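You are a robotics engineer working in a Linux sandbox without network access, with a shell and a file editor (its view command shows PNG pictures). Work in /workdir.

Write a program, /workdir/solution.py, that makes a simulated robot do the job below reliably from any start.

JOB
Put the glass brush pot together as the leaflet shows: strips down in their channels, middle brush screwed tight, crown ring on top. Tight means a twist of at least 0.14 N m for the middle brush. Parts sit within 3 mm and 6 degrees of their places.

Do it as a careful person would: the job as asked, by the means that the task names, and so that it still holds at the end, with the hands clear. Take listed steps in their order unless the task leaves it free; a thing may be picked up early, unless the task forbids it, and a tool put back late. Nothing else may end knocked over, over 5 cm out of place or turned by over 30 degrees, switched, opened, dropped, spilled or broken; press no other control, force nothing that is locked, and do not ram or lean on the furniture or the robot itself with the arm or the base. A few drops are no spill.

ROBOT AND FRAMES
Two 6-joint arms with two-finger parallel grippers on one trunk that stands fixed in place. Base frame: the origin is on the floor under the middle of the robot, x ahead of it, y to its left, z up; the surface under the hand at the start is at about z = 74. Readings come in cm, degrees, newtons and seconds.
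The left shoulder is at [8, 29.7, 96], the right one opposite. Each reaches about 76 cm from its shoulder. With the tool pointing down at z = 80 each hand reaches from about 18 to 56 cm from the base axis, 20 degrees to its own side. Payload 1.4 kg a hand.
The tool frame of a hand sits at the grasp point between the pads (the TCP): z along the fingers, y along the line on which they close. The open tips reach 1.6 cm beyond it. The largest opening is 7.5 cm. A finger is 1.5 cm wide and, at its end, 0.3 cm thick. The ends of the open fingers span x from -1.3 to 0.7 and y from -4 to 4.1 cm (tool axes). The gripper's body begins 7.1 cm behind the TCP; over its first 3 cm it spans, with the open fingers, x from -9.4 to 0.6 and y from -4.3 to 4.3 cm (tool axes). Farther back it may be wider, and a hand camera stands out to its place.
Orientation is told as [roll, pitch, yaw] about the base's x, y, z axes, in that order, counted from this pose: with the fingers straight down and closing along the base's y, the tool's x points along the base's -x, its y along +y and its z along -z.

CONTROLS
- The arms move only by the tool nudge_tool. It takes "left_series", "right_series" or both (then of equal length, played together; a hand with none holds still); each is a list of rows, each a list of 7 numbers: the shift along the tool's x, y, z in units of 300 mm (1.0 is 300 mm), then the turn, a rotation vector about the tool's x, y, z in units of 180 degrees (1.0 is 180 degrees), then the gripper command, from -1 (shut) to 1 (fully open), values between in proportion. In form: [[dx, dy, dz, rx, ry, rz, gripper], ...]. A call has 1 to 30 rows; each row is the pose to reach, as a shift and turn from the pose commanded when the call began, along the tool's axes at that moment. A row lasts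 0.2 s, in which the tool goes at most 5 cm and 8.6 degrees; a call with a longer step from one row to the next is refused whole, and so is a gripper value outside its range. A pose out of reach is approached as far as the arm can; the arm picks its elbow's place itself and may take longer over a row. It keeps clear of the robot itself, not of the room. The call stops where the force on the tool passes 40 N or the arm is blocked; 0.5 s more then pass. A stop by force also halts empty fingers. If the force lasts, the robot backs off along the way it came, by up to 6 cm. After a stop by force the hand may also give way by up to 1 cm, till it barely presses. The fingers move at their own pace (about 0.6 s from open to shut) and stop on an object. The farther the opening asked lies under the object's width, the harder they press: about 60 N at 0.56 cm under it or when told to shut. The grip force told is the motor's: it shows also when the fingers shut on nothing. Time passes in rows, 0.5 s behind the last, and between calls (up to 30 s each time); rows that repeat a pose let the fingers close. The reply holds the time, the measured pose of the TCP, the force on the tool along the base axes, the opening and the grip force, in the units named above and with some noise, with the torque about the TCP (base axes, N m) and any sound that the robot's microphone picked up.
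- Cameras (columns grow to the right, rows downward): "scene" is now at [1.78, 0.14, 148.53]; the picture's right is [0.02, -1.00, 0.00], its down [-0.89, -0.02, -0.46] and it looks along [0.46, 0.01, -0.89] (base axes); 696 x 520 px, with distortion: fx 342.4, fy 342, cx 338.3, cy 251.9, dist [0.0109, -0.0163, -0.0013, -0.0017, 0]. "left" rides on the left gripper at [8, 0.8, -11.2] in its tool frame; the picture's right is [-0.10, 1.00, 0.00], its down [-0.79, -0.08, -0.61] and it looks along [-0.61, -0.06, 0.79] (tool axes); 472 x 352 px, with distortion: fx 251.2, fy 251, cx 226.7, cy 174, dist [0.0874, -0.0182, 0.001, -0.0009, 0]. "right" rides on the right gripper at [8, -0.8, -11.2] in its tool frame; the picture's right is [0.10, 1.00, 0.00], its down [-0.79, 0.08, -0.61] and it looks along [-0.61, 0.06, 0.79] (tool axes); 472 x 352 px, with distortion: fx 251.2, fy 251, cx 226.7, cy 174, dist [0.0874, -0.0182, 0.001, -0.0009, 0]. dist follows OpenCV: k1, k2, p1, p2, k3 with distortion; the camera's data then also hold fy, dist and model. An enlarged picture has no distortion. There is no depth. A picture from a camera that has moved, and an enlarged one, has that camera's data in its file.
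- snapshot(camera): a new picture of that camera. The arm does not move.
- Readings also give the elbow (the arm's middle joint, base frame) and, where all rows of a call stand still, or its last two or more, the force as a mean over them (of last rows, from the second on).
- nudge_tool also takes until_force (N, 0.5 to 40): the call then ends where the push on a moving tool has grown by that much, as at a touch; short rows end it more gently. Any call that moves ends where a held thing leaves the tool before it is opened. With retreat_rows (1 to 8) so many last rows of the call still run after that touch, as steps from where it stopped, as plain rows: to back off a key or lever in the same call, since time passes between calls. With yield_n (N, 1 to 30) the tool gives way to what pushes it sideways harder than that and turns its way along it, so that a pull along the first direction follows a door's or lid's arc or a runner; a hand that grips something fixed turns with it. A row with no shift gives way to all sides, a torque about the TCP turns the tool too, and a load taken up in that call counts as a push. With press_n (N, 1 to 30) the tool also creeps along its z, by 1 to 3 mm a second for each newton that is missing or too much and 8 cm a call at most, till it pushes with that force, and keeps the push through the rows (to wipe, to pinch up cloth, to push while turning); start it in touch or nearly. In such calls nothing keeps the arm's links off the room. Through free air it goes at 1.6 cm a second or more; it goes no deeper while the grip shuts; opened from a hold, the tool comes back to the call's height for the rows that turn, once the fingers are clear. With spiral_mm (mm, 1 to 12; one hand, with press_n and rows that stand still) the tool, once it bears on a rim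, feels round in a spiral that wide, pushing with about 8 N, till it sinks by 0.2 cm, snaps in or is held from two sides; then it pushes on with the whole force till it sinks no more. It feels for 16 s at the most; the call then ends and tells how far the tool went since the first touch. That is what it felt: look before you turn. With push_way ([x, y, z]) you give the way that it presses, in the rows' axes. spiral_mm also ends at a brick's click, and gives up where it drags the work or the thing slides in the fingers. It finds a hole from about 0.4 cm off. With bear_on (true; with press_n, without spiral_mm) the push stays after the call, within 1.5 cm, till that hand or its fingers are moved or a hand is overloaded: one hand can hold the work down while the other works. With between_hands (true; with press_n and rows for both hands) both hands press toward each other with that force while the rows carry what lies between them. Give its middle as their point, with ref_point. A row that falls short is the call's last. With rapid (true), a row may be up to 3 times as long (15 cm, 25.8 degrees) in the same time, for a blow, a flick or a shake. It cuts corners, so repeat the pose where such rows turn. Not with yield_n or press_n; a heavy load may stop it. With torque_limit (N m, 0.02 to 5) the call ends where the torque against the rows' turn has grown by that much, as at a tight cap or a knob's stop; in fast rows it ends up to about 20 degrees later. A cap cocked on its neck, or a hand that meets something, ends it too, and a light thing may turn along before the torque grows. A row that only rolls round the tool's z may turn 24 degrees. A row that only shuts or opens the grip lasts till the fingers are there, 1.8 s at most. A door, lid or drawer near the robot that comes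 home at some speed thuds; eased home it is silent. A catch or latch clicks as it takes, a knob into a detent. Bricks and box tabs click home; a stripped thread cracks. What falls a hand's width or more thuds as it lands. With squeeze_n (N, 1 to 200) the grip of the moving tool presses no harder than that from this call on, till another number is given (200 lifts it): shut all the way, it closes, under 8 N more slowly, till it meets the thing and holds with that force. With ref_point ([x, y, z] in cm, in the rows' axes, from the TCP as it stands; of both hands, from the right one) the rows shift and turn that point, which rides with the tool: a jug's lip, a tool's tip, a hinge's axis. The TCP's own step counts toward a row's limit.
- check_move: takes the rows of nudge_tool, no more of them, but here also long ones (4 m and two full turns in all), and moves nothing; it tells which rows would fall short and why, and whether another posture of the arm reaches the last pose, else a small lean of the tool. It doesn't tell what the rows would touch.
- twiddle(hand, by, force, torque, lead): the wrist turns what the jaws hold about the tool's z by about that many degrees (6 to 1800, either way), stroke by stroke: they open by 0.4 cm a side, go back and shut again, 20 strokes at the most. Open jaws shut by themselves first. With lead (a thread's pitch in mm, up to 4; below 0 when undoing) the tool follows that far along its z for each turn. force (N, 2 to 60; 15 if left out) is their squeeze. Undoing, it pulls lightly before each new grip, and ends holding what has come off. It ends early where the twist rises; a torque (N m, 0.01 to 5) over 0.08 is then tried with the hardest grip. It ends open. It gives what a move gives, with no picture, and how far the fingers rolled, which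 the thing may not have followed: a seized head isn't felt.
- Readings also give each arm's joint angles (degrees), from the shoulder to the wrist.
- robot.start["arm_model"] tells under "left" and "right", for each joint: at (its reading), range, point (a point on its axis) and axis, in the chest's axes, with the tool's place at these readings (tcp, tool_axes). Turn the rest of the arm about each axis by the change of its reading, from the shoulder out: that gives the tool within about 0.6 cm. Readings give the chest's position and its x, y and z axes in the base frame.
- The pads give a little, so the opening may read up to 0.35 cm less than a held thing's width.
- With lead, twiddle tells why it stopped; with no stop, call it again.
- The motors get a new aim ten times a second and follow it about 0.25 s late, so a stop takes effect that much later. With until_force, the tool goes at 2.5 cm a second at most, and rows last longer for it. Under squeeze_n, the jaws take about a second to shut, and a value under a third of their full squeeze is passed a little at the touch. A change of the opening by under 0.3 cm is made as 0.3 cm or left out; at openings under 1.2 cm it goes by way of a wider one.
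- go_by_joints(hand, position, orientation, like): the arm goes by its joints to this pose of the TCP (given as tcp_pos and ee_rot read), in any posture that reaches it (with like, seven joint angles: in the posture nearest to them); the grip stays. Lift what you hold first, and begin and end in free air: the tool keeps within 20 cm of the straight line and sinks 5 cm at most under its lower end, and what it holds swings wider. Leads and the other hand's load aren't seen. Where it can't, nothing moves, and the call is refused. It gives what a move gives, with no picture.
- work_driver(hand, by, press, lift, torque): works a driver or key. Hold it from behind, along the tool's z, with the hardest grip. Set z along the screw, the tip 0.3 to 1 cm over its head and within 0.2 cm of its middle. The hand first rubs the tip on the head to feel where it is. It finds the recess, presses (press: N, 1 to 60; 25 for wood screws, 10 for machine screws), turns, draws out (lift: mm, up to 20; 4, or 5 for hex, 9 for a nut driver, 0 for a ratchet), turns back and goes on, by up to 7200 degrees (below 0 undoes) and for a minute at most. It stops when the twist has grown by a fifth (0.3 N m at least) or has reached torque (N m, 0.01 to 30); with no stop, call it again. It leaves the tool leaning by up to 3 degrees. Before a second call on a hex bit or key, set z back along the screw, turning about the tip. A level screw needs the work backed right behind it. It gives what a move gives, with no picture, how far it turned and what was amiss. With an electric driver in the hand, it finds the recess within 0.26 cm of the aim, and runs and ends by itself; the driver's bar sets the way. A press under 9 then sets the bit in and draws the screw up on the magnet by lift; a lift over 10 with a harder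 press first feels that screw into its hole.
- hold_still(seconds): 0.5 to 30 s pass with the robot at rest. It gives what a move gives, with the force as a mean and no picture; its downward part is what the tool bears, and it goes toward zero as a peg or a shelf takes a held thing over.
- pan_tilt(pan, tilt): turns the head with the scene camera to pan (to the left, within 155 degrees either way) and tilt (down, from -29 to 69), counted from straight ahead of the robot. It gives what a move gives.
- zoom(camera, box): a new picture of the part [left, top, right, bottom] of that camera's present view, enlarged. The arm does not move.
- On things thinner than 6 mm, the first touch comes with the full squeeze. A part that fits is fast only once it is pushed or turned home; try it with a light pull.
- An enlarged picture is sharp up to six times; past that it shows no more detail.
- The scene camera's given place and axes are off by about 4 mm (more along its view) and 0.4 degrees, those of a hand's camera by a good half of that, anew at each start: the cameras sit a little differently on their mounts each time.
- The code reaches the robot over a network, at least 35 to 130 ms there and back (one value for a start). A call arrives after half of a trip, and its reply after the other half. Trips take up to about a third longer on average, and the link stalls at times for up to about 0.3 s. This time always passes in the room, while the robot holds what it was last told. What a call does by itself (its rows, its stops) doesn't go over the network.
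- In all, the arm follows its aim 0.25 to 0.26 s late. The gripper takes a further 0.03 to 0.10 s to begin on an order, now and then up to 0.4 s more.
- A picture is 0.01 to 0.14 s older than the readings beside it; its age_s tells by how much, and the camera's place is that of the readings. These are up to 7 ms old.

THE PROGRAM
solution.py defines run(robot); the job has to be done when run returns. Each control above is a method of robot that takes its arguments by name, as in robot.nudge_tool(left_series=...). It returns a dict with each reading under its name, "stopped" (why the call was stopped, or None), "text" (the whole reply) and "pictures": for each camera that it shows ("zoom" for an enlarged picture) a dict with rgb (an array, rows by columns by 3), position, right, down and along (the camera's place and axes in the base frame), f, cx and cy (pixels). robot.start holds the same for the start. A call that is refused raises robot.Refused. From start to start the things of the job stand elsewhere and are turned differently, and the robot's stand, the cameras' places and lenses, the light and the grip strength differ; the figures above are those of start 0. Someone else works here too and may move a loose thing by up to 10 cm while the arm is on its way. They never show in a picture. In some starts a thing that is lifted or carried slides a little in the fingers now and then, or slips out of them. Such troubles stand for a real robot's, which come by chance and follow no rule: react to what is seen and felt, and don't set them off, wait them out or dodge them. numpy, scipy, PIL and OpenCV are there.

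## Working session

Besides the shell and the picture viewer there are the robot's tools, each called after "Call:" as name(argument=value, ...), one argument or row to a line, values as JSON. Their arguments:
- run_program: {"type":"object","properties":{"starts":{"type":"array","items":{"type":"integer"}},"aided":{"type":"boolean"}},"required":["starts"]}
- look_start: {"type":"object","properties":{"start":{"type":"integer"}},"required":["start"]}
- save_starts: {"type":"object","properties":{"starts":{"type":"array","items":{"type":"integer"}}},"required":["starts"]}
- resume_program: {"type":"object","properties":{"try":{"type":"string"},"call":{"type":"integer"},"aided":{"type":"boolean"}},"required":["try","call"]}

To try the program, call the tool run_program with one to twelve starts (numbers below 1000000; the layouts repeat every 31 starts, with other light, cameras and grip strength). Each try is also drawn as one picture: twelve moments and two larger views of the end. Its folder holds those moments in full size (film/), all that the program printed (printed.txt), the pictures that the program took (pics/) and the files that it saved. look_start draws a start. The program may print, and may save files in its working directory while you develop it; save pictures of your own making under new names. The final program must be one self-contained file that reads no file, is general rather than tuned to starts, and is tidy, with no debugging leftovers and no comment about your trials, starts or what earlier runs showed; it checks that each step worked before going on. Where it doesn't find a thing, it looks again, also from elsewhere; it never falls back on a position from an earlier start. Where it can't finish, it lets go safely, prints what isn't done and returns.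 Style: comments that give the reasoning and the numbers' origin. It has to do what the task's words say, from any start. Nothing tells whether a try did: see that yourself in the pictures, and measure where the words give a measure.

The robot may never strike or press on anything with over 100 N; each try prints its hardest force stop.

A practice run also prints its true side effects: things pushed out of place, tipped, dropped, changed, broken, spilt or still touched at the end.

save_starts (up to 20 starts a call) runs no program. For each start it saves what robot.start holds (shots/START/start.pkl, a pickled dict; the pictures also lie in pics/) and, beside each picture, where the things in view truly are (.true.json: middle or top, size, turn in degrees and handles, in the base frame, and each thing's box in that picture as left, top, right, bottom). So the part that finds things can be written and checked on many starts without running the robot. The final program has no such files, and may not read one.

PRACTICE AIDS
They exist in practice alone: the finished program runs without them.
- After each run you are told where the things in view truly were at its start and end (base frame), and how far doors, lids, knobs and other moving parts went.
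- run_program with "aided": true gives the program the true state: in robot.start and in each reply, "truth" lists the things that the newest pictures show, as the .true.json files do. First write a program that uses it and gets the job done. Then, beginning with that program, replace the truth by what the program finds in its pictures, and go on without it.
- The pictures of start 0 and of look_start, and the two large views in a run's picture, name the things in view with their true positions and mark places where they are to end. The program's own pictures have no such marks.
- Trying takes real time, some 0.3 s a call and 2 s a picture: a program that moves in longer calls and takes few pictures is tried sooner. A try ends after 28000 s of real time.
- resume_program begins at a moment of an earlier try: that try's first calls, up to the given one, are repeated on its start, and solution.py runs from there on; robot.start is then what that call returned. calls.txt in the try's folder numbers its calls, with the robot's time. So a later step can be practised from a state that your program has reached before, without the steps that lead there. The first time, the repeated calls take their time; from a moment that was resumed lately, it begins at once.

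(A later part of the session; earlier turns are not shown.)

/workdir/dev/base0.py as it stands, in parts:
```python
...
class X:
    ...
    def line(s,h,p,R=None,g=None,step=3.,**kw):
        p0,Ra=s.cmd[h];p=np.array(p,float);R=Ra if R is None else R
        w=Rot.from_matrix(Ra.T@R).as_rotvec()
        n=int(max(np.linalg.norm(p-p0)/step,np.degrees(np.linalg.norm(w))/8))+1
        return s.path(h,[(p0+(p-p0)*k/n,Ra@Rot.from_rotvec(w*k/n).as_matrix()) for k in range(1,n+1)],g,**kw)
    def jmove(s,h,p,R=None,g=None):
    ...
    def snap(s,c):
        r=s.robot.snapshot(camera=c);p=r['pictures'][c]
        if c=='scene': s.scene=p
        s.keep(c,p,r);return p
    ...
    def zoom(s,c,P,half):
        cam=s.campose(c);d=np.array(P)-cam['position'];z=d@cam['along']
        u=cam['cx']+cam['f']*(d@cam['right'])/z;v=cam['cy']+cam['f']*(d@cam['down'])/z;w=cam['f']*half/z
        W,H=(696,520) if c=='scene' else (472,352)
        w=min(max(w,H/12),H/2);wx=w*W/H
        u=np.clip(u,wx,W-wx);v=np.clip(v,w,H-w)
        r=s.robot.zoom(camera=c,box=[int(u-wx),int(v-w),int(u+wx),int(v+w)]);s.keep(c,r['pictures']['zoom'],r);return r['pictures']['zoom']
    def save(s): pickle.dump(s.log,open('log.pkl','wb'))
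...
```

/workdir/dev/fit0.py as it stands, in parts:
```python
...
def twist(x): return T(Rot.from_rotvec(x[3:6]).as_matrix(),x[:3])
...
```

View /workdir/view/a.png

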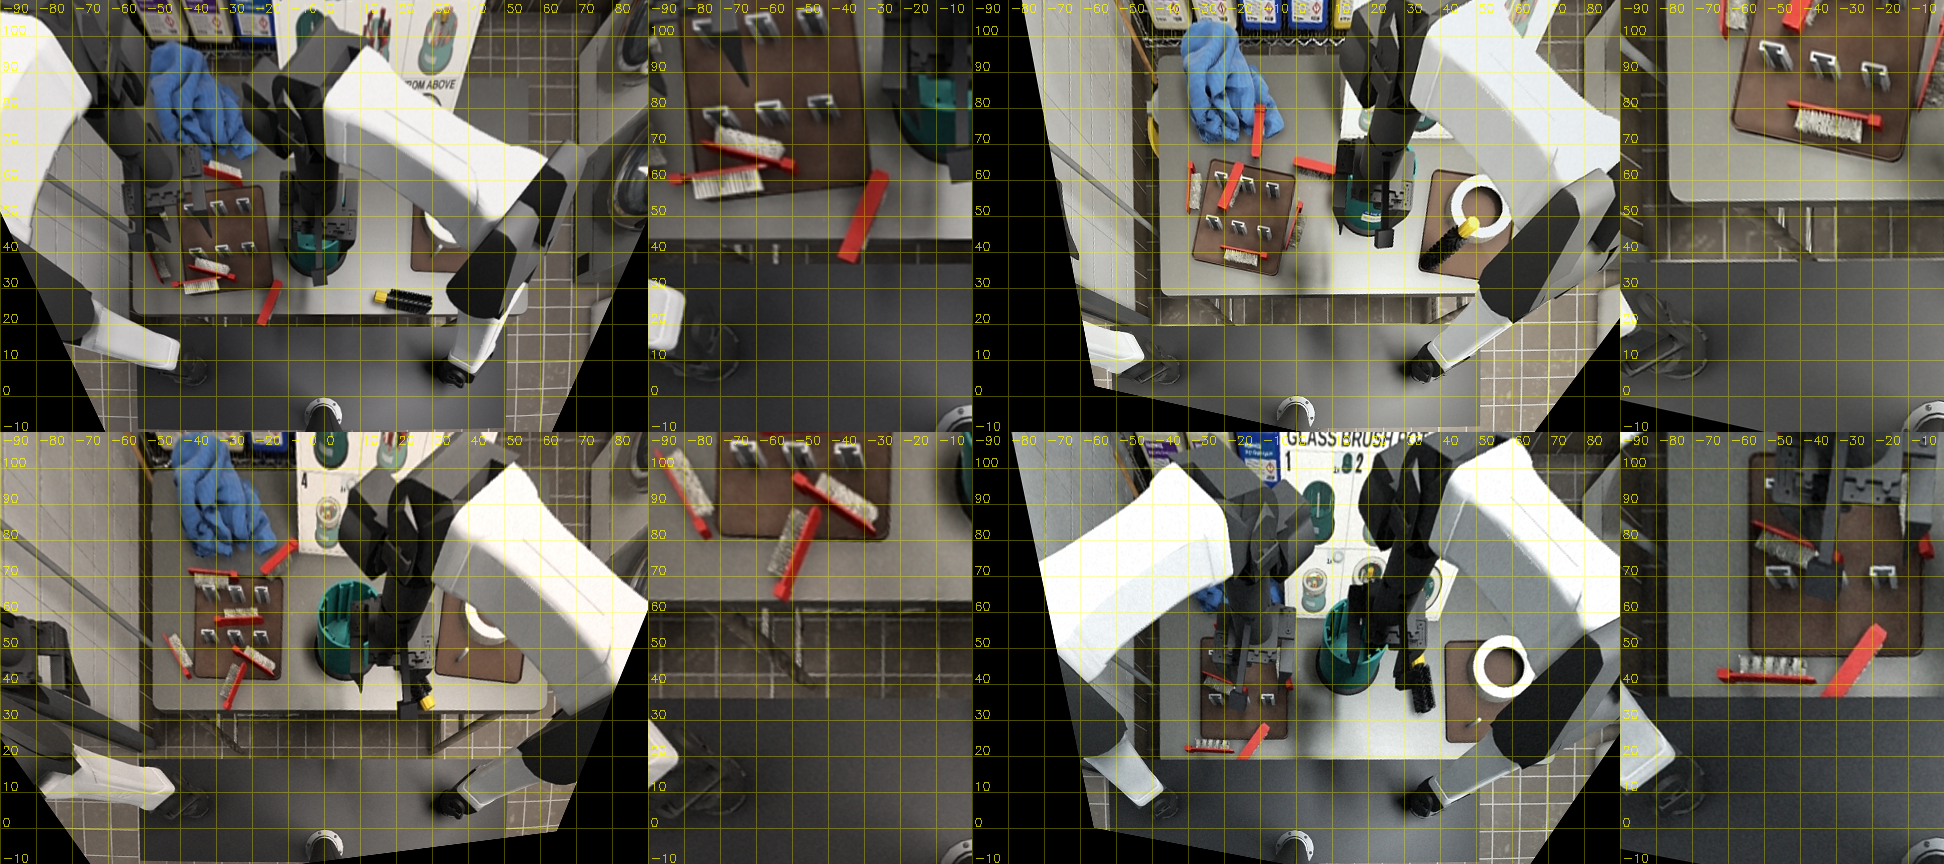

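```bash
cd /workdir; mkdir -p src; cat > src/a_geometry.py <<'E'
"""Put the glass brush pot together: six strips, the middle brush, the crown ring.

The arms are soft and their readings are off by degrees, while a strip has half a millimetre
of play in its channel. So everything rests on sight: models of the parts are fitted to the
edges in enlarged pictures, the pot (stuck to the table) serves as the target on which cameras
and arms are calibrated, and each part is lined up over its place with two cameras at once.

Lengths are in cm and angles in degrees, poses are 4 x 4 matrices in the base frame, and a
twist is a small change of a pose along its own axes: three shifts (cm), three turns (rad).
"""
import cv2
import numpy as np
from scipy.optimize import least_squares
from scipy.spatial import ConvexHull
from scipy.spatial.transform import Rotation

X, Y, Z = 0, 1, 2
UP = np.array([0.0, 0.0, 1.0])
TABLE = 74.0


class Setback(Exception):
    """A step went wrong in a way that a fresh look and another attempt may mend."""


# ---------------------------------------------------------------- poses (all work on stacks)

def shift(x=0.0, y=0.0, z=0.0):
    place = np.stack(np.broadcast_arrays(x, y, z), -1)
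    pose = np.tile(np.eye(4), place.shape[:-1] + (1, 1))
    pose[..., :3, 3] = place
    return pose


def spin(axis, degrees):
    angle = np.radians(degrees)
    pose = np.tile(np.eye(4), np.shape(angle) + (1, 1))
    i, j = (axis + 1) % 3, (axis + 2) % 3
    pose[..., i, i] = pose[..., j, j] = np.cos(angle)
    pose[..., j, i] = np.sin(angle)
    pose[..., i, j] = -np.sin(angle)
    return pose


def frame(axes, place):
    pose = shift(*np.moveaxis(np.asarray(place, float), -1, 0))
    pose[..., :3, :3] = axes
    return pose


def inverse(pose):
    axes = np.swapaxes(pose[..., :3, :3], -1, -2)
    return frame(axes, -(axes @ pose[..., :3, 3:])[..., 0])


def placed(pose, points):
    """The n x 3 points as each pose of the stack carries them."""
    return np.asarray(points) @ np.swapaxes(pose[..., :3, :3], -1, -2) + pose[..., None, :3, 3]


def from_twist(twist):
    return frame(Rotation.from_rotvec(twist[..., 3:]).as_matrix(), twist[..., :3])


def to_twist(pose):
    return np.concatenate([pose[..., :3, 3], Rotation.from_matrix(pose[..., :3, :3]).as_rotvec()], -1)


def distance(a, b):
    """How far two poses are apart, in cm and in degrees."""
    step = inverse(a) @ b
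    cosine = (np.trace(step[..., :3, :3], axis1=-2, axis2=-1) - 1) / 2
    return length(step[..., :3, 3]), np.degrees(np.arccos(np.clip(cosine, -1, 1)))


def length(vectors):
    return np.linalg.norm(vectors, axis=-1)


def unit(vectors):
    return vectors / np.maximum(length(vectors), 1e-9)[..., None]


def spread(cm, degrees):
    """Covariance of a twist from its standard deviations (one number or one per axis each)."""
    return np.diag(np.r_[np.broadcast_to(cm, 3), np.radians(np.broadcast_to(degrees, 3))] ** 2)


def carried(covariance, pose):
    """A twist's covariance, told along the axes of a frame in which its own frame has this pose."""
    adjoint = np.zeros((6, 6))
    adjoint[:3, :3] = adjoint[3:, 3:] = pose[:3, :3]
    adjoint[:3, 3:] = np.cross(pose[:3, 3], pose[:3, :3].T).T
    return adjoint @ covariance @ adjoint.T


def beads(start, end, radius, count):
    """A row of equal balls (x, y, z, radius): the stuff that moving bodies are modelled of."""
    return np.c_[np.linspace(start, end, count), np.full(count, radius)]


def placed_balls(pose, balls):
    middles = placed(pose, balls[:, :3])
    return np.concatenate([middles, np.broadcast_to(balls[:, 3:], middles.shape[:-1] + (1,))], -1)


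def ball_gap(balls, others):
    """Least gap between two (stacks of) sets of balls."""
    a, b = balls[..., :3], others[..., :3]
    square = (a * a).sum(-1)[..., None] + (b * b).sum(-1)[..., None, :] - 2 * a @ np.swapaxes(b, -1, -2)
    return (np.sqrt(np.maximum(square, 0)) - balls[..., 3:] - others[..., None, :, 3]).min((-1, -2))

E
cat > src/b_arm.py <<'E'

# ---------------------------------------------------------------- the arms

# Link lengths and joint ranges are those of robot.start["arm_model"], with both arms' angles
# counted the same way round and zero where the upper arm stands upright and the tool points down.
UPPER_ARM, FOREARM, WRIST_DROP = 26.4, (24.5, 0.0, 6.0), 7.4
TOOL_DOWN = np.diag([-1.0, 1.0, -1.0, 1.0])
TCP_FROM_WRIST = np.array([4.4, 0.0, 16.63])
JOINT_LOW = np.array([-100.0, -88.0, -88.0, -178.0, -88.0, -118.0])
JOINT_HIGH = np.array([100.0, 118.0, 85.0, -2.0, 88.0, 118.0])
OPEN = 7.5       # largest opening
FINGERTIP = 1.6  # how far the tips reach beyond the TCP

# The hand as balls, in tool axes, measured on side views of it. A finger is a triangular plate
# with its straight edge at x = 0.65, 0.3 thick at the tip and 2.4 at its root; y counts from its pad.
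FINGER = np.vstack([
    beads((0.4, 0.2, 1.35), (-0.3, 0.2, 1.35), 0.25, 3),
    beads((0.4, 0.25, 0.85), (-0.8, 0.25, 0.85), 0.28, 4),
    beads((0.35, 0.3, 0.2), (-1.4, 0.3, 0.2), 0.33, 4),
    beads((0.3, 0.35, -0.55), (-2.1, 0.35, -0.55), 0.4, 4),
    beads((0.2, 0.45, -1.4), (-2.8, 0.45, -1.4), 0.5, 4),
    beads((0.0, 0.7, -2.6), (-3.7, 0.7, -2.6), 0.75, 4),
    beads((-0.3, 1.0, -4.1), (-5.2, 1.0, -4.1), 1.05, 4),
    beads((-0.5, 1.25, -6.3), (-8.5, 1.25, -6.3), 1.4, 5)])
PALM = np.vstack([beads((-0.7, y, -8.3), (-8.3, y, -8.3), 1.55, 4) for y in (-3.0, 0.0, 3.0)] + [
    beads((-4.4, 0, -12.0), (-4.4, 0, -16.0), 3.2, 2),
    beads((-0.5, 0, -12.2), (6.0, 0, -12.2), 1.0, 5),  # the camera's stalk
    [(8.5, 0, -12.2, 2.4), (-8.5, 0, -10.2, 1.8)]])
LINKS = (beads((0, 0, 5), (0, 0, UPPER_ARM), 4.8, 4),
         beads((5, 0, 6), (22, 0, 6), 4.2, 4),
         np.array([(0, 0, 0, 4.6), (4.5, 0, -2.5, 4.0), (5.5, 0, -7.4, 4.4)]))


def hand_balls(opening):
    finger = FINGER + [0, opening / 2, 0, 0]
    return np.vstack([finger, finger * [1, -1, 1, 1], PALM])


def link_poses(joints):
    """Upper arm, forearm, wrist and tool in the frame of the arm's foot."""
    q = np.moveaxis(joints, -1, 0)
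    upper = spin(Z, q[0]) @ shift(x=2.0) @ spin(Y, q[1])
    fore = upper @ shift(z=UPPER_ARM) @ spin(Y, q[2])
    wrist = fore @ shift(*FOREARM) @ spin(Y, q[3])
    tool = wrist @ shift(z=-WRIST_DROP) @ spin(X, q[4]) @ spin(Z, q[5]) @ TOOL_DOWN @ shift(*TCP_FROM_WRIST)
    return upper, fore, wrist, tool


def joints_for(tool):
    """Inverse of link_poses, elbow up (the only posture that the ranges allow); NaN out of reach."""
    x, y, z = np.moveaxis(tool[..., :3, 3] - tool[..., :3, :3] @ TCP_FROM_WRIST, -1, 0)
    swing = np.arctan2(y, x)
    rest = spin(Z, -np.degrees(swing)) @ tool @ TOOL_DOWN
    pitch = (np.arctan2(rest[..., 0, 2], rest[..., 2, 2]) + 4.2) % (2 * np.pi) - 4.2
    lean = np.arcsin(np.clip(-rest[..., 1, 2], -1, 1))
    roll = np.arctan2(rest[..., 1, 0], rest[..., 1, 1])
    out = np.hypot(x, y) - 2.0 + WRIST_DROP * np.sin(pitch)
    up = z + WRIST_DROP * np.cos(pitch)
    forearm = length(FOREARM)
    cosine = (out ** 2 + up ** 2 - UPPER_ARM ** 2 - forearm ** 2) / (2 * UPPER_ARM * forearm)
    bend = np.arccos(np.where(abs(cosine) < 1, cosine, np.nan))
    shoulder = np.arctan2(out, up) - np.arctan2(forearm * np.sin(bend), UPPER_ARM + forearm * cosine)
    elbow = bend - np.arctan2(FOREARM[0], FOREARM[2])
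    return np.degrees(np.stack([swing, shoulder, elbow, pitch - shoulder - elbow, lean, roll], -1))


def joint_room(joints):
    """Degrees left to the nearest end of a range; the stretched elbow (-76) counts as one."""
    room = np.minimum(joints - JOINT_LOW, JOINT_HIGH - joints).min(-1)
    return np.nan_to_num(np.minimum(room, (joints[..., 2] + 76) / 3), nan=-90.0)


class Arm:
    """One arm: what it reads, what it was told, and where it truly is."""

    # What calibration solves for, with the sizes that the robot's description lets one expect:
    # joint zeros, the camera's mount, the arm's foot, sag of the three lifting joints per cm of
    # lever, and the play in the first joint (the only one that gravity doesn't hold to one side).
    ERRORS = np.r_[0.8, 0.8, 1.0, 3.0, 3.0, 3.5, [0.25] * 3, [0.005] * 3, [0.15] * 3, [0.004] * 3,
                   0.01, 0.01, 0.03, 0.15]

    def __init__(self, name, start):
        self.name = name
        self.side = 1 if name == "left" else -1
        self.foot = shift(6.0, 30.0 * self.side, 96.0)
        self.errors = np.zeros(len(self.ERRORS))
        self.sightings = []
        self.read(start)
        self.aim = self.joints.copy()   # the commanded joints; no reading tells them
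        self.play = 0.0                 # -1 .. 1: the side of its play that the first joint lies on
        self.opening = OPEN             # commanded
        self.part = self.grasp = None   # the part held, and its pose in the tool's frame
        self.mount = None
        self.learn_mount(start)
        # Swung outward and drawn in, the arm hides nothing of the table from the head.
        self.parked = np.array([50.0 * self.side, -15.0, 10.0, -20.0, 0.0, 0.0])

    def read(self, reply):
        turn = Rotation.from_euler("xyz", reply[self.name + "_ee_rot"], degrees=True).as_matrix()
        self.reading = frame(turn, reply[self.name + "_tcp_pos"]) @ TOOL_DOWN
        self.joints = joints_for(inverse(self.foot) @ self.reading)
        self.force = np.array(reply[self.name + "_contact_force"])
        self.torque = np.array(reply[self.name + "_wrist_torque"])
        self.gap = reply[self.name + "_finger_gap"]

    def learn_mount(self, reply):
        self.mount = inverse(self.reading) @ camera_pose(reply["pictures"][self.name])

    def as_read(self, joints):
        return self.foot @ link_poses(joints)[3]

    def true_joints(self, joints, errors, play):
        true = joints + errors[:6]
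        pitch = np.radians(np.cumsum(true[..., 1:4], -1))
        hand = -15 * np.sin(pitch[..., 2])
        fore = hand / 2 + FOREARM[0] * np.cos(pitch[..., 1])
        whole = fore + UPPER_ARM * np.sin(pitch[..., 0])
        true[..., 1:4] += errors[18:21] * np.stack([whole, fore, hand], -1)
        true[..., 0] += errors[21] * play
        return true

    def links(self, joints, play=0.0, errors=None):
        errors = self.errors if errors is None else errors
        foot = self.foot @ from_twist(errors[12:18])
        return [foot @ link for link in link_poses(self.true_joints(joints, errors, play))]

    @property
    def tool(self):
        return self.links(self.joints, self.play)[3]

    def camera(self, joints, play=0.0, errors=None):
        errors = self.errors if errors is None else errors
        return self.links(joints, play, errors)[3] @ self.mount @ from_twist(errors[6:12])

    def solve(self, tool):
        """The joint readings at which the tool truly has this pose."""
        true = joints_for(inverse(self.foot @ from_twist(self.errors[12:18])) @ tool)
        guess = true - self.errors[:6]
        return guess + true - self.true_joints(guess, self.errors, 0.0)

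    def balls(self, joints, opening=None, load=None):
        """The arm as balls; load is more balls in the tool's frame."""
        hand = hand_balls(self.gap if opening is None else opening)
        bodies = LINKS + (hand if load is None else np.vstack([hand, load]),)
        return np.concatenate([placed_balls(*pair) for pair in zip(self.links(joints), bodies)], -2)

    @property
    def load(self):
        return None if self.part is None else placed_balls(self.grasp, self.part.balls)

    def calibrate(self, picture, pot, seen, covariance):
        """Take in one more sighting of the pot by the hand's camera, and solve for the errors anew."""
        # The floor is what this model of the arm leaves unexplained.
        weight = np.linalg.cholesky(np.linalg.inv(covariance + spread(0.05, 0.1))).T
        self.sightings.append((picture.joints, picture.play, inverse(picture.pose) @ seen, weight))
        joints, plays, views, weights = map(np.array, zip(*self.sightings))

        def misfit(scaled):
            miss = to_twist(inverse(pot) @ self.camera(joints, plays, scaled * self.ERRORS) @ views)
            miss = (weights @ miss[..., None])[..., 0]
            # Softened beyond three deviations, so that one false fit can't bend the whole.
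            return np.r_[(miss / (1 + (length(miss)[:, None] / 6) ** 2) ** 0.25).ravel(), scaled]

        answer = least_squares(misfit, self.errors / self.ERRORS)
        self.errors = answer.x * self.ERRORS

E
cat > src/c_vision.py <<'E'

# ---------------------------------------------------------------- pictures and model fitting

def camera_pose(data):
    axes = Rotation.from_matrix(np.array([data["right"], data["down"], data["along"]]).T).as_matrix()
    return frame(axes, data["position"])


class Picture:
    """An enlarged (hence undistorted) picture, with the camera's best known pose."""

    def __init__(self, data, pose, blockers=np.zeros((0, 4))):
        self.rgb = cv2.GaussianBlur(np.asarray(data["rgb"], np.float32), (0, 0), 0.7)
        self.focal, self.centre = data["f"], np.array([data["cx"], data["cy"]])
        self.size = np.array(self.rgb.shape[1::-1])
        self.pose = pose
        self.blockers = blockers  # balls of the robot that may stand in the view
        self.joints = self.play = None
        self.maps = {}

    @property
    def eye(self):
        return self.pose[:3, 3]

    def project(self, points):
        local = (points - self.eye) @ self.pose[:3, :3]
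        return local[..., :2] / np.maximum(local[..., 2:], 1e-3) * self.focal + self.centre

    def rays(self, pixels):
        flat = (np.asarray(pixels, float) - self.centre) / self.focal
        return np.concatenate([flat, np.ones_like(flat[..., :1])], -1) @ self.pose[:3, :3].T

    def at_height(self, pixels, z):
        rays = self.rays(pixels)
        return self.eye + rays * (z - self.eye[2]) / np.minimum(rays[..., 2:], -1e-3)

    def scale(self, point):
        """Pixels per cm at that point."""
        return self.focal / max((point - self.eye) @ self.pose[:3, 2], 3.0)

    def shows(self, points):
        pixels = self.project(points)
        inside = ((pixels > 3) & (pixels < self.size - 4)).all(-1)
        return inside & ~blocked(self.eye, points, self.blockers)

    def map(self, colour):
        if colour not in self.maps:
            self.maps[colour] = colour(self.rgb).astype(np.float32)
        return self.maps[colour]


def blocked(eye, points, balls):
    """Which points do the balls hide from the eye?"""
    reach = length(points - eye)[:, None]
    middles = balls[:, :3] - eye
    along = (points - eye) / reach @ middles.T
    aside = (middles ** 2).sum(1) - along ** 2
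    return ((aside < balls[:, 3] ** 2) & (along > balls[:, 3] + 1.5) & (along < reach)).any(1)


def sample(image, pixels):
    pixels = pixels.astype(np.float32)
    return cv2.remap(image, pixels[..., 0], pixels[..., 1], cv2.INTER_LINEAR, borderMode=cv2.BORDER_REPLICATE)


def ramp(values, low, high):
    return np.clip((values - low) / (high - low), 0, 1)


# Colour maps, 0 to 1. They are ratios, so shade and exposure matter little; the lower ends lie
# above what the brown trays and the grey table reach under a colour cast.

def redness(rgb):
    red, green = rgb[..., 0], np.maximum(rgb[..., 1], rgb[..., 2])
    return ramp((red - green) / (red + green + 20), 0.17, 0.40)


def tealness(rgb):
    green = np.minimum(rgb[..., 1], rgb[..., 2] * 1.15)
    return ramp((green - rgb[..., 0]) / (green + rgb[..., 0] + 20), 0.08, 0.2) * (rgb[..., 2] < 1.35 * rgb[..., 1])


def lit_teal(rgb):
    """The pot's top faces catch more light than its walls."""
    return tealness(rgb) * rgb[..., 1] / 200


class Solid:
    """A convex body that knows its outline as seen from any side."""

    def __init__(self, corners, spacing=0.25):
        self.corners = np.array(corners, float)
        planes = ConvexHull(self.corners).equations
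        self.planes = planes[np.unique(planes.round(4) + 0.0, axis=0, return_index=True)[1]]
        touches = abs(self.corners @ self.planes[:, :3].T + self.planes[:, 3]) < 1e-3
        marks = []
        for i, j in zip(*np.triu_indices(len(self.corners), 1)):
            faces = np.flatnonzero(touches[i] & touches[j])
            if len(faces) == 2:
                edge = self.corners[j] - self.corners[i]
                count = max(1, round(length(edge) / spacing))
                marks += [(self.corners[i] + edge * (k + 0.5) / count, unit(edge), faces) for k in range(count)]
        self.points, self.tangents, self.faces = map(np.array, zip(*marks))

    def outline(self, eye):
        """Points on the outline, and there the direction out of the body, square to the sight line."""
        facing = self.planes[:, :3] @ eye + self.planes[:, 3] > 0
        on = facing[self.faces[:, 0]] != facing[self.faces[:, 1]]
        points = self.points[on]
        outward = unit(np.cross(self.tangents[on], points - eye))
        outward *= np.sign((outward * (points - self.corners.mean(0))).sum(1))[:, None]
        return points, outward

    def entry(self, eye, points):
        """Where sight lines enter the body (0 at the eye, 1 at the point); infinite if they miss it."""
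        rate = (points - eye) @ self.planes[:, :3].T
        when = -(self.planes[:, :3] @ eye + self.planes[:, 3]) / np.where(abs(rate) < 1e-9, 1e-9, rate)
        enter, leave = np.where(rate < 0, when, -np.inf).max(1), np.where(rate >= 0, when, np.inf).min(1)
        return np.where(enter < leave, enter, np.inf)


def joint_outline(eye, solids, screens=()):
    """The outline of several solids of one colour, less what other solids screen."""
    found = []
    for solid in solids:
        points, outward = solid.outline(eye)
        keep = np.ones(len(points), bool)
        for other in solids:
            if other is not solid:
                keep &= np.isinf(other.entry(eye, points + 0.1 * outward))
        for screen in screens:
            keep &= screen.entry(eye, points - 0.08 * outward) > 1
        found.append((points[keep], outward[keep]))
    return [np.vstack(column) for column in zip(*found)]


def find_edges(picture, colour, pixels, normals, reach):
    """Along each normal, where the colour map drops within reach (px), and whether it does at all."""
    step = max(reach / 12, 0.5)
    offsets = np.arange(-int(reach / step) - 3, int(reach / step) + 4) * step
    spots = pixels[:, None] + offsets[:, None] * normals[:, None]
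    profile = sample(picture.map(colour), spots)
    drop = profile[:, :-4] - profile[:, 4:]
    offsets, rows = offsets[2:-2], np.arange(len(pixels))
    window = np.exp(-0.5 * (offsets / reach) ** 2)
    best = (drop * window).argmax(1)
    found = drop[rows, best] > 0.1
    if step < 1:
        # The maps aren't linear in a blurred edge's mix, so the raw colours give the exact place.
        rgb = sample(picture.rgb, spots)
        drop = length(rgb[:, 1:-3] - rgb[:, 3:-1])
        best = np.where(abs(offsets - offsets[best][:, None]) <= 1.5, drop, -1).argmax(1)
    best = np.clip(best, 1, len(offsets) - 2)
    before, peak, after = (drop[rows, best + k] for k in (-1, 0, 1))
    between = np.clip(0.5 * (before - after) / np.minimum(before - 2 * peak + after, -1e-6), -0.5, 0.5)
    return offsets[best] + between * step, found


class Fit:
    """A model's pose, its covariance, and per picture the share and number of edge points borne out."""

    def __init__(self, pose, covariance, shares, counts):
        self.pose, self.covariance, self.shares, self.counts = pose, covariance, shares, counts
        self.share = sum(counts) / max(sum(c / s for c, s in zip(counts, shares) if s), 1)


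def fit(model, pictures, expected, covariance, reach, start=None):
    """Pull a model onto the edges in the pictures, looking within reach (cm) at first and then ever closer."""
    pose = expected if start is None else start
    prior = np.linalg.inv(covariance)
    reaches = [reach * 0.65 ** k for k in range(12) if reach * 0.65 ** k > 0.1] + [0.1, 0.08]
    for reach in reaches:
        matches = []
        for index, picture in enumerate(pictures):
            for colour, points, outward in model.outline(placed(inverse(pose), [picture.eye])[0]):
                shown = picture.shows(placed(pose, points))
                if not shown.any():
                    continue
                points, world = points[shown], placed(pose, points[shown])
                pixels = picture.project(world)
                # The outward direction is square to the edge in space, but not quite so in the picture.
                tangent = np.cross(outward[shown] @ pose[:3, :3].T, unit(world - picture.eye))
                normals = unit((picture.project(world + 0.01 * tangent) - pixels)[:, ::-1] * [1, -1])
                away = picture.project(placed(pose, points + 0.01 * outward[shown])) - pixels
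                normals *= np.sign((normals * away).sum(1))[:, None]
                span = max(reach * picture.scale(world.mean(0)), 2.5)
                offsets, found = find_edges(picture, colour, pixels, normals, span)
                matches.append((index, points, pixels + normals * offsets[:, None], normals, found, span))
        for _ in range(2):
            information, slope = prior.copy(), prior @ to_twist(inverse(expected) @ pose)
            tried, met = np.zeros((2, len(pictures)))
            for index, points, targets, normals, found, span in matches:
                picture = pictures[index]
                view = inverse(picture.pose) @ pose
                local = placed(view, points)
                miss = ((picture.project(placed(pose, points)) - targets) * normals).sum(1)
                pull = np.c_[normals, -(normals * local[:, :2]).sum(1) / local[:, 2]]
                pull = pull * picture.focal / local[:, 2:] @ view[:3, :3]
                jacobian = np.c_[pull, np.cross(points, pull)]
                # Cauchy weights; neighbours on one edge err alike, so six count as one.
                weight = found / (miss ** 2 + (span / 5) ** 2) / 6
                information += jacobian.T @ (jacobian * weight[:, None])
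                slope += jacobian.T @ (weight * miss)
                tried[index] += len(points)
                met[index] += (found & (abs(miss) < 0.45 * span)).sum()
            pose = pose @ from_twist(-np.linalg.solve(information, slope))
    return Fit(pose, np.linalg.inv(information), met / np.maximum(tried, 1), met)


def search(model, pictures, expected, covariance, reach, tries, good):
    """Fit from the expected pose, then from others within its spread, until a share of good is borne out."""
    draws = np.random.default_rng(0).multivariate_normal(np.zeros(6), covariance, tries)
    draws[0] = 0
    best = None
    for draw in draws:
        found = fit(model, pictures, expected, covariance, reach, expected @ from_twist(draw))
        if best is None or found.share * sum(found.counts) > best.share * sum(best.counts):
            best = found
        if best.share >= good and sum(best.counts) >= 40:
            break
    return best

E
cat > dev/e4.py <<'E'
from dev.base0 import *
def run(robot):
    x=X(robot)
    for h,s in (('right',-1),('left',1)): x.jmove(h,np.array([50*s,-15,10,-20,0,0.]))
    robot.pan_tilt(pan=0,tilt=58); sc=x.snap('scene')
    pot=np.array([t['centre'] for t in robot.start['truth'] if t['name']=='brush pot'][0]);pot[2]=86.8
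    x.zoom('scene',pot,10)
    def area(xs,ys):
        P=np.array([[a,b,76] for a in xs for b in ys])-sc['position'];z=P@sc['along']
        u=sc['cx']+sc['f']*(P@sc['right'])/z;v=sc['cy']+sc['f']*(P@sc['down'])/z
        r=robot.zoom(camera='scene',box=[int(max(u.min(),0)),int(v.min()),int(min(u.max(),696)),int(v.max())]);x.keep('scene',r['pictures']['zoom'],r)
    area((17,80),(-15,63));area((17,75),(-68,0));area((17,100),(-68,63))
    x.save()
E
(cat dev/base0.py; tail -n +2 dev/e4.py) > solution.py
```

```text
(no output)
```

Call:
run_program(
  starts=[0,1,2,3,4,5,6,7,8,9,10],
  aided=true,
)

```text
start 0: the program ran to its end; ended at 8 s after 8 calls; force stops 0; side effects: none; picture: runs/009_start0/film.png
truly, at the start (base frame, cm): brush pot middle [41.4, 1.9, 82.1], turned 83.0 degrees; brush strip middle [34.2, 29.6, 75.5], turned -11.0 degrees; brush strip middle [51.4, 45.3, 75.1], turned -67.0 degrees; brush strip middle [24.8, 14.1, 75.7], turned -112.0 degrees; brush strip middle [29.8, 33.4, 75.9], turned -172.0 degrees; brush strip middle [60.5, 27.2, 75.6], turned 179.0 degrees; brush strip middle [37.0, 45.0, 75.1], turned 109.0 degrees; crown ring middle [49.0, -35.4, 75.9], turned -70.0 degrees; middle brush middle [25.4, -21.5, 76.5], turned -11.0 degrees; strip tray middle [42.6, 26.8, 76.2], turned -84.0 degrees
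truly, at the end (base frame, cm): brush pot middle [41.4, 1.9, 82.1], turned 83.0 degrees; brush strip middle [34.2, 29.6, 75.5], turned -11.0 degrees; brush strip middle [51.4, 45.3, 75.1], turned -67.0 degrees; brush strip middle [24.8, 14.1, 75.7], turned -112.0 degrees; brush strip middle [29.8, 33.4, 75.9], turned -172.0 degrees; brush strip middle [60.5, 27.2, 75.6], turned 179.0 degrees; brush strip middle [37.0, 45.0, 75.1], turned 109.0 degrees; crown ring middle [49.0, -35.4, 75.9], turned -70.0 degrees; middle brush middle [25.4, -21.5, 76.5], turned -11.0 degrees; ring tray middle [47.9, -36.7, 76.7], turned -92.0 degrees; strip tray middle [42.6, 26.8, 76.2], turned -84.0 degrees

start 1: the program ran to its end; ended at 6 s after 8 calls; force stops 0; side effects: none; picture: runs/009_start1/film.png
truly, at the start (base frame, cm): brush pot middle [52.2, -15.3, 82.1], turned -172.0 degrees; brush strip middle [53.1, 14.0, 75.5], turned 161.0 degrees; brush strip middle [44.5, 22.0, 77.0], turned 82.0 degrees; brush strip middle [58.9, -2.0, 75.8], turned -130.0 degrees; brush strip middle [33.1, 16.0, 75.1], turned 169.0 degrees; brush strip middle [58.6, 26.9, 75.7], turned 80.0 degrees; brush strip middle [46.6, 0.4, 75.7], turned -88.0 degrees; crown ring middle [53.6, -44.6, 75.9], turned -89.0 degrees; middle brush middle [31.7, -37.8, 76.6], turned 150.0 degrees; ring tray middle [49.6, -43.1, 76.7], turned -89.0 degrees
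truly, at the end (base frame, cm): brush pot middle [52.2, -15.3, 82.1], turned -172.0 degrees; brush strip middle [53.1, 14.0, 75.5], turned 161.0 degrees; brush strip middle [44.5, 22.0, 77.0], turned 82.0 degrees; brush strip middle [58.9, -2.0, 75.8], turned -130.0 degrees; brush strip middle [33.1, 16.0, 75.1], turned 169.0 degrees; brush strip middle [58.6, 26.9, 75.7], turned 80.0 degrees; brush strip middle [46.6, 0.4, 75.7], turned -88.0 degrees; crown ring middle [53.6, -44.6, 75.9], turned -89.0 degrees; middle brush middle [31.7, -37.8, 76.6], turned 150.0 degrees; ring tray middle [49.6, -43.1, 76.7], turned -89.0 degrees

start 2: the program ran to its end; ended at 7 s after 8 calls; force stops 0; side effects: none; picture: runs/009_start2/film.png
truly, at the start (base frame, cm): brush pot middle [52.2, -20.4, 82.1], turned -88.0 degrees; brush strip middle [69.7, 9.6, 75.8], turned 83.0 degrees; brush strip middle [55.9, 27.4, 75.1], turned 82.0 degrees; brush strip middle [45.2, -0.5, 75.1], turned 69.0 degrees; brush strip middle [37.5, 14.1, 75.5], turned -14.0 degrees; brush strip middle [60.6, -6.0, 75.7], turned -14.0 degrees; brush strip middle [55.3, 16.8, 76.1], turned -113.0 degrees; crown ring middle [49.4, -49.7, 75.9], turned -99.0 degrees; middle brush middle [36.6, -37.8, 82.1], turned -80.0 degrees; strip tray middle [48.5, 14.0, 76.2], turned -102.0 degrees
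truly, at the end (base frame, cm): brush pot middle [52.2, -20.4, 82.1], turned -88.0 degrees; brush strip middle [69.7, 9.6, 75.8], turned 83.0 degrees; brush strip middle [55.9, 27.4, 75.1], turned 82.0 degrees; brush strip middle [45.2, -0.5, 75.1], turned 69.0 degrees; brush strip middle [37.5, 14.1, 75.5], turned -14.0 degrees; brush strip middle [60.6, -6.0, 75.7], turned -14.0 degrees; brush strip middle [55.3, 16.8, 76.1], turned -113.0 degrees; crown ring middle [49.4, -49.7, 75.9], turned -99.0 degrees; middle brush middle [36.6, -37.8, 82.1], turned -80.0 degrees; ring tray middle [45.7, -47.6, 76.7], turned -99.0 degrees

start 3: the program ran to its end; ended at 7 s after 8 calls; force stops 0; side effects: none; picture: runs/009_start3/film.png
truly, at the start (base frame, cm): brush pot middle [47.1, 0.8, 82.1], turned 101.0 degrees; brush strip middle [31.5, 50.7, 75.1], turned -179.0 degrees; brush strip middle [60.8, 24.5, 76.2], turned 64.0 degrees; brush strip middle [49.3, 27.7, 75.9], turned -72.0 degrees; brush strip middle [48.0, 15.0, 75.7], turned -4.0 degrees; brush strip middle [36.3, 32.6, 75.5], turned 20.0 degrees; brush strip middle [46.1, 32.9, 75.5], turned -46.0 degrees; crown ring middle [50.8, -26.9, 75.9], turned -88.0 degrees; middle brush middle [26.4, -26.7, 76.5], turned 170.0 degrees; ring tray middle [46.7, -25.5, 76.7], turned -88.0 degrees; strip tray middle [45.6, 31.9, 76.2], turned -82.0 degrees
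truly, at the end (base frame, cm): brush pot middle [47.1, 0.8, 82.1], turned 101.0 degrees; brush strip middle [31.5, 50.7, 75.1], turned -179.0 degrees; brush strip middle [60.8, 24.5, 76.2], turned 64.0 degrees; brush strip middle [49.3, 27.7, 75.9], turned -72.0 degrees; brush strip middle [48.0, 15.0, 75.7], turned -4.0 degrees; brush strip middle [36.3, 32.6, 75.5], turned 20.0 degrees; brush strip middle [46.1, 32.9, 75.5], turned -46.0 degrees; crown ring middle [50.8, -26.9, 75.9], turned -88.0 degrees; middle brush middle [26.4, -26.7, 76.5], turned 170.0 degrees; strip tray middle [45.6, 31.9, 76.2], turned -82.0 degrees

start 4: the program ran to its end; ended at 8 s after 8 calls; force stops 0; side effects: none; picture: runs/009_start4/film.png
truly, at the start (base frame, cm): brush pot middle [39.5, -0.6, 82.1], turned 86.0 degrees; brush strip middle [49.0, 32.9, 80.6], turned 6.0 degrees; brush strip middle [26.9, 23.3, 76.7], turned 115.0 degrees; brush strip middle [45.1, 20.2, 75.7], turned 63.0 degrees; brush strip middle [20.6, 32.1, 75.1], turned 144.0 degrees; brush strip middle [34.9, 26.5, 76.0], turned -25.0 degrees; brush strip middle [35.7, 38.6, 76.1], turned 98.0 degrees; crown ring middle [39.9, -33.0, 75.9], turned -92.0 degrees; middle brush middle [42.7, -14.8, 76.5], turned -89.0 degrees; strip tray middle [40.1, 36.0, 76.2], turned -84.0 degrees; ring tray middle [35.9, -31.4, 76.7], turned -92.0 degrees; brush pot leaflet middle [65.3, -6.0, 87.3], turned -100.0 degrees
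truly, at the end (base frame, cm): brush pot middle [39.5, -0.6, 82.1], turned 86.0 degrees; brush strip middle [49.0, 32.9, 80.6], turned 6.0 degrees; brush strip middle [26.9, 23.3, 76.7], turned 115.0 degrees; brush strip middle [45.1, 20.2, 75.7], turned 63.0 degrees; brush strip middle [20.6, 32.1, 75.1], turned 144.0 degrees; brush strip middle [34.9, 26.5, 76.0], turned -25.0 degrees; brush strip middle [35.7, 38.6, 76.1], turned 98.0 degrees; crown ring middle [39.9, -33.0, 75.9], turned -92.0 degrees; middle brush middle [42.7, -14.8, 76.5], turned -89.0 degrees; strip tray middle [40.1, 36.0, 76.2], turned -84.0 degrees; ring tray middle [35.9, -31.4, 76.7], turned -92.0 degrees

start 5: the program ran to its end; ended at 8 s after 8 calls; force stops 0; side effects: none; picture: runs/009_start5/film.png
truly, at the start (base frame, cm): brush pot middle [44.5, -0.5, 82.1], turned -1.0 degrees; brush strip middle [42.0, 33.3, 76.1], turned 133.0 degrees; brush strip middle [49.8, 44.0, 75.1], turned -127.0 degrees; brush strip middle [52.1, 32.2, 76.1], turned 120.0 degrees; brush strip middle [62.1, 25.4, 75.8], turned -11.0 degrees; brush strip middle [38.1, 22.6, 76.1], turned 153.0 degrees; brush strip middle [52.7, 23.8, 75.5], turned -25.0 degrees; crown ring middle [51.0, -45.3, 75.9], turned 66.0 degrees; middle brush middle [31.1, -28.3, 76.5], turned -39.0 degrees; strip tray middle [48.7, 25.8, 76.2], turned -107.0 degrees
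truly, at the end (base frame, cm): brush pot middle [44.5, -0.5, 82.1], turned -1.0 degrees; brush strip middle [42.0, 33.3, 76.1], turned 133.0 degrees; brush strip middle [49.8, 44.0, 75.1], turned -127.0 degrees; brush strip middle [52.1, 32.2, 76.1], turned 120.0 degrees; brush strip middle [62.1, 25.4, 75.8], turned -11.0 degrees; brush strip middle [38.1, 22.6, 76.1], turned 153.0 degrees; brush strip middle [52.7, 23.8, 75.5], turned -25.0 degrees; crown ring middle [51.0, -45.3, 75.9], turned 66.0 degrees; middle brush middle [31.1, -28.3, 76.5], turned -39.0 degrees; ring tray middle [51.3, -43.2, 76.7], turned -95.0 degrees

start 6: the program ran to its end; ended at 8 s after 8 calls; force stops 0; side effects: none; picture: runs/009_start6/film.png
truly, at the start (base frame, cm): brush pot middle [43.2, -0.9, 82.1], turned -155.0 degrees; brush strip middle [49.0, 43.4, 75.6], turned -80.0 degrees; brush strip middle [35.8, 43.3, 75.9], turned -124.0 degrees; brush strip middle [32.9, 6.1, 75.5], turned 111.0 degrees; brush strip middle [64.6, 41.8, 75.1], turned 2.0 degrees; brush strip middle [47.5, 35.2, 76.1], turned -2.0 degrees; brush strip middle [50.9, 17.7, 75.8], turned -97.0 degrees; crown ring middle [53.6, -28.9, 75.9], turned -12.0 degrees; middle brush middle [32.0, -22.7, 76.5], turned -20.0 degrees; strip tray middle [48.5, 29.0, 76.2], turned -90.0 degrees; ring tray middle [52.2, -29.0, 76.7], turned -78.0 degrees
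truly, at the end (base frame, cm): brush pot middle [43.2, -0.9, 82.1], turned -155.0 degrees; brush strip middle [49.0, 43.4, 75.6], turned -80.0 degrees; brush strip middle [35.8, 43.3, 75.9], turned -124.0 degrees; brush strip middle [32.9, 6.1, 75.5], turned 111.0 degrees; brush strip middle [64.6, 41.8, 75.1], turned 2.0 degrees; brush strip middle [47.5, 35.2, 76.1], turned -2.0 degrees; brush strip middle [50.9, 17.7, 75.8], turned -97.0 degrees; crown ring middle [53.6, -28.9, 75.9], turned -12.0 degrees; middle brush middle [32.0, -22.7, 76.5], turned -20.0 degrees

start 7: the program ran to its end; ended at 7 s after 8 calls; force stops 0; side effects: none; picture: runs/009_start7/film.png
truly, at the start (base frame, cm): brush pot middle [54.6, -1.1, 82.1], turned -118.0 degrees; brush strip middle [47.5, 29.4, 75.5], turned 161.0 degrees; brush strip middle [34.9, 30.6, 75.5], turned 170.0 degrees; brush strip middle [62.9, 41.6, 76.4], turned -115.0 degrees; brush strip middle [39.6, 28.2, 77.0], turned 162.0 degrees; brush strip middle [39.1, 54.2, 75.7], turned 179.0 degrees; brush strip middle [44.3, 43.8, 76.0], turned 150.0 degrees; crown ring middle [51.3, -32.6, 75.9], turned -99.0 degrees; middle brush middle [32.7, -18.1, 76.5], turned 164.0 degrees; strip tray middle [46.1, 34.5, 76.2], turned -90.0 degrees; ring tray middle [47.6, -30.5, 76.7], turned -99.0 degrees
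truly, at the end (base frame, cm): brush pot middle [54.6, -1.1, 82.1], turned -118.0 degrees; brush strip middle [47.5, 29.4, 75.5], turned 161.0 degrees; brush strip middle [34.9, 30.6, 75.5], turned 170.0 degrees; brush strip middle [62.9, 41.6, 76.4], turned -115.0 degrees; brush strip middle [39.6, 28.2, 77.0], turned 162.0 degrees; brush strip middle [39.1, 54.2, 75.7], turned 179.0 degrees; brush strip middle [44.3, 43.8, 76.0], turned 150.0 degrees; crown ring middle [51.3, -32.6, 75.9], turned -99.0 degrees; middle brush middle [32.7, -18.1, 76.5], turned 164.0 degrees; strip tray middle [46.1, 34.5, 76.2], turned -90.0 degrees; ring tray middle [47.6, -30.5, 76.7], turned -99.0 degrees

start 8: the program ran to its end; ended at 8 s after 8 calls; force stops 0; side effects: none; picture: runs/009_start8/film.png
truly, at the start (base frame, cm): brush pot middle [45.5, -13.2, 82.1], turned -55.0 degrees; brush strip middle [27.9, 31.0, 75.7], turned -133.0 degrees; brush strip middle [42.7, 29.6, 76.0], turned 125.0 degrees; brush strip middle [51.3, 26.0, 76.1], turned -91.0 degrees; brush strip middle [33.3, 30.5, 75.7], turned -108.0 degrees; brush strip middle [49.1, 1.3, 75.1], turned -78.0 degrees; brush strip middle [34.7, 12.6, 75.5], turned -10.0 degrees; crown ring middle [46.8, -45.0, 75.9], turned -160.0 degrees; middle brush middle [32.7, -25.6, 76.5], turned 104.0 degrees; strip tray middle [43.4, 15.8, 76.2], turned -85.0 degrees; ring tray middle [42.5, -43.9, 76.7], turned -74.0 degrees
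truly, at the end (base frame, cm): brush pot middle [45.5, -13.2, 82.1], turned -55.0 degrees; brush strip middle [27.9, 31.0, 75.7], turned -133.0 degrees; brush strip middle [42.7, 29.6, 76.0], turned 125.0 degrees; brush strip middle [51.3, 26.0, 76.1], turned -91.0 degrees; brush strip middle [33.3, 30.5, 75.7], turned -108.0 degrees; brush strip middle [49.1, 1.3, 75.1], turned -78.0 degrees; brush strip middle [34.7, 12.6, 75.5], turned -10.0 degrees; crown ring middle [46.8, -45.0, 75.9], turned -160.0 degrees; middle brush middle [32.7, -25.6, 76.5], turned 104.0 degrees; ring tray middle [42.5, -43.9, 76.7], turned -74.0 degrees

start 9: the program ran to its end; ended at 7 s after 8 calls; force stops 0; side effects: none; picture: runs/009_start9/film.png
truly, at the start (base frame, cm): brush pot middle [49.3, -6.0, 82.1], turned 160.0 degrees; brush strip middle [66.9, 29.8, 75.9], turned 14.0 degrees; brush strip middle [56.9, 23.0, 75.5], turned -180.0 degrees; brush strip middle [47.1, 39.1, 75.1], turned -57.0 degrees; brush strip middle [38.5, 24.9, 75.9], turned -41.0 degrees; brush strip middle [71.2, 12.0, 76.3], turned 50.0 degrees; brush strip middle [45.4, 18.4, 75.5], turned 144.0 degrees; crown ring middle [58.6, -45.7, 75.9], turned -96.0 degrees; middle brush middle [38.9, -24.9, 76.5], turned 118.0 degrees
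truly, at the end (base frame, cm): brush pot middle [49.3, -6.0, 82.1], turned 160.0 degrees; brush strip middle [66.9, 29.8, 75.9], turned 14.0 degrees; brush strip middle [56.9, 23.0, 75.5], turned -180.0 degrees; brush strip middle [47.1, 39.1, 75.1], turned -57.0 degrees; brush strip middle [38.5, 24.9, 75.9], turned -41.0 degrees; brush strip middle [71.2, 12.0, 76.3], turned 50.0 degrees; brush strip middle [45.4, 18.4, 75.5], turned 144.0 degrees; crown ring middle [58.6, -45.7, 75.9], turned -96.0 degrees; middle brush middle [38.9, -24.9, 76.5], turned 118.0 degrees

start 10: the program ran to its end; ended at 8 s after 8 calls; force stops 0; side effects: none; picture: runs/009_start10/film.png
truly, at the start (base frame, cm): brush pot middle [45.7, -13.4, 82.1], turned -7.0 degrees; brush strip middle [57.6, 21.8, 75.1], turned -4.0 degrees; brush strip middle [50.2, 3.9, 75.1], turned 82.0 degrees; brush strip middle [41.9, 21.3, 75.5], turned 152.0 degrees; brush strip middle [38.7, 38.3, 75.7], turned 113.0 degrees; brush strip middle [39.2, 4.8, 75.7], turned 29.0 degrees; brush strip middle [30.7, 21.0, 75.5], turned -14.0 degrees; crown ring middle [46.4, -45.2, 75.9], turned 101.0 degrees; middle brush middle [25.8, -33.5, 76.5], turned 179.0 degrees; strip tray middle [41.5, 23.2, 76.2], turned -96.0 degrees; ring tray middle [46.2, -43.2, 76.7], turned -90.0 degrees
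truly, at the end (base frame, cm): brush pot middle [45.7, -13.4, 82.1], turned -7.0 degrees; brush strip middle [57.6, 21.8, 75.1], turned -4.0 degrees; brush strip middle [50.2, 3.9, 75.1], turned 82.0 degrees; brush strip middle [41.9, 21.3, 75.5], turned 152.0 degrees; brush strip middle [38.7, 38.3, 75.7], turned 113.0 degrees; brush strip middle [39.2, 4.8, 75.7], turned 29.0 degrees; brush strip middle [30.7, 21.0, 75.5], turned -14.0 degrees; crown ring middle [46.4, -45.2, 75.9], turned 101.0 degrees; middle brush middle [25.8, -33.5, 76.5], turned 179.0 degrees; ring tray middle [46.2, -43.2, 76.7], turned -90.0 degrees; strip tray middle [41.5, 23.2, 76.2], turned -96.0 degrees
```

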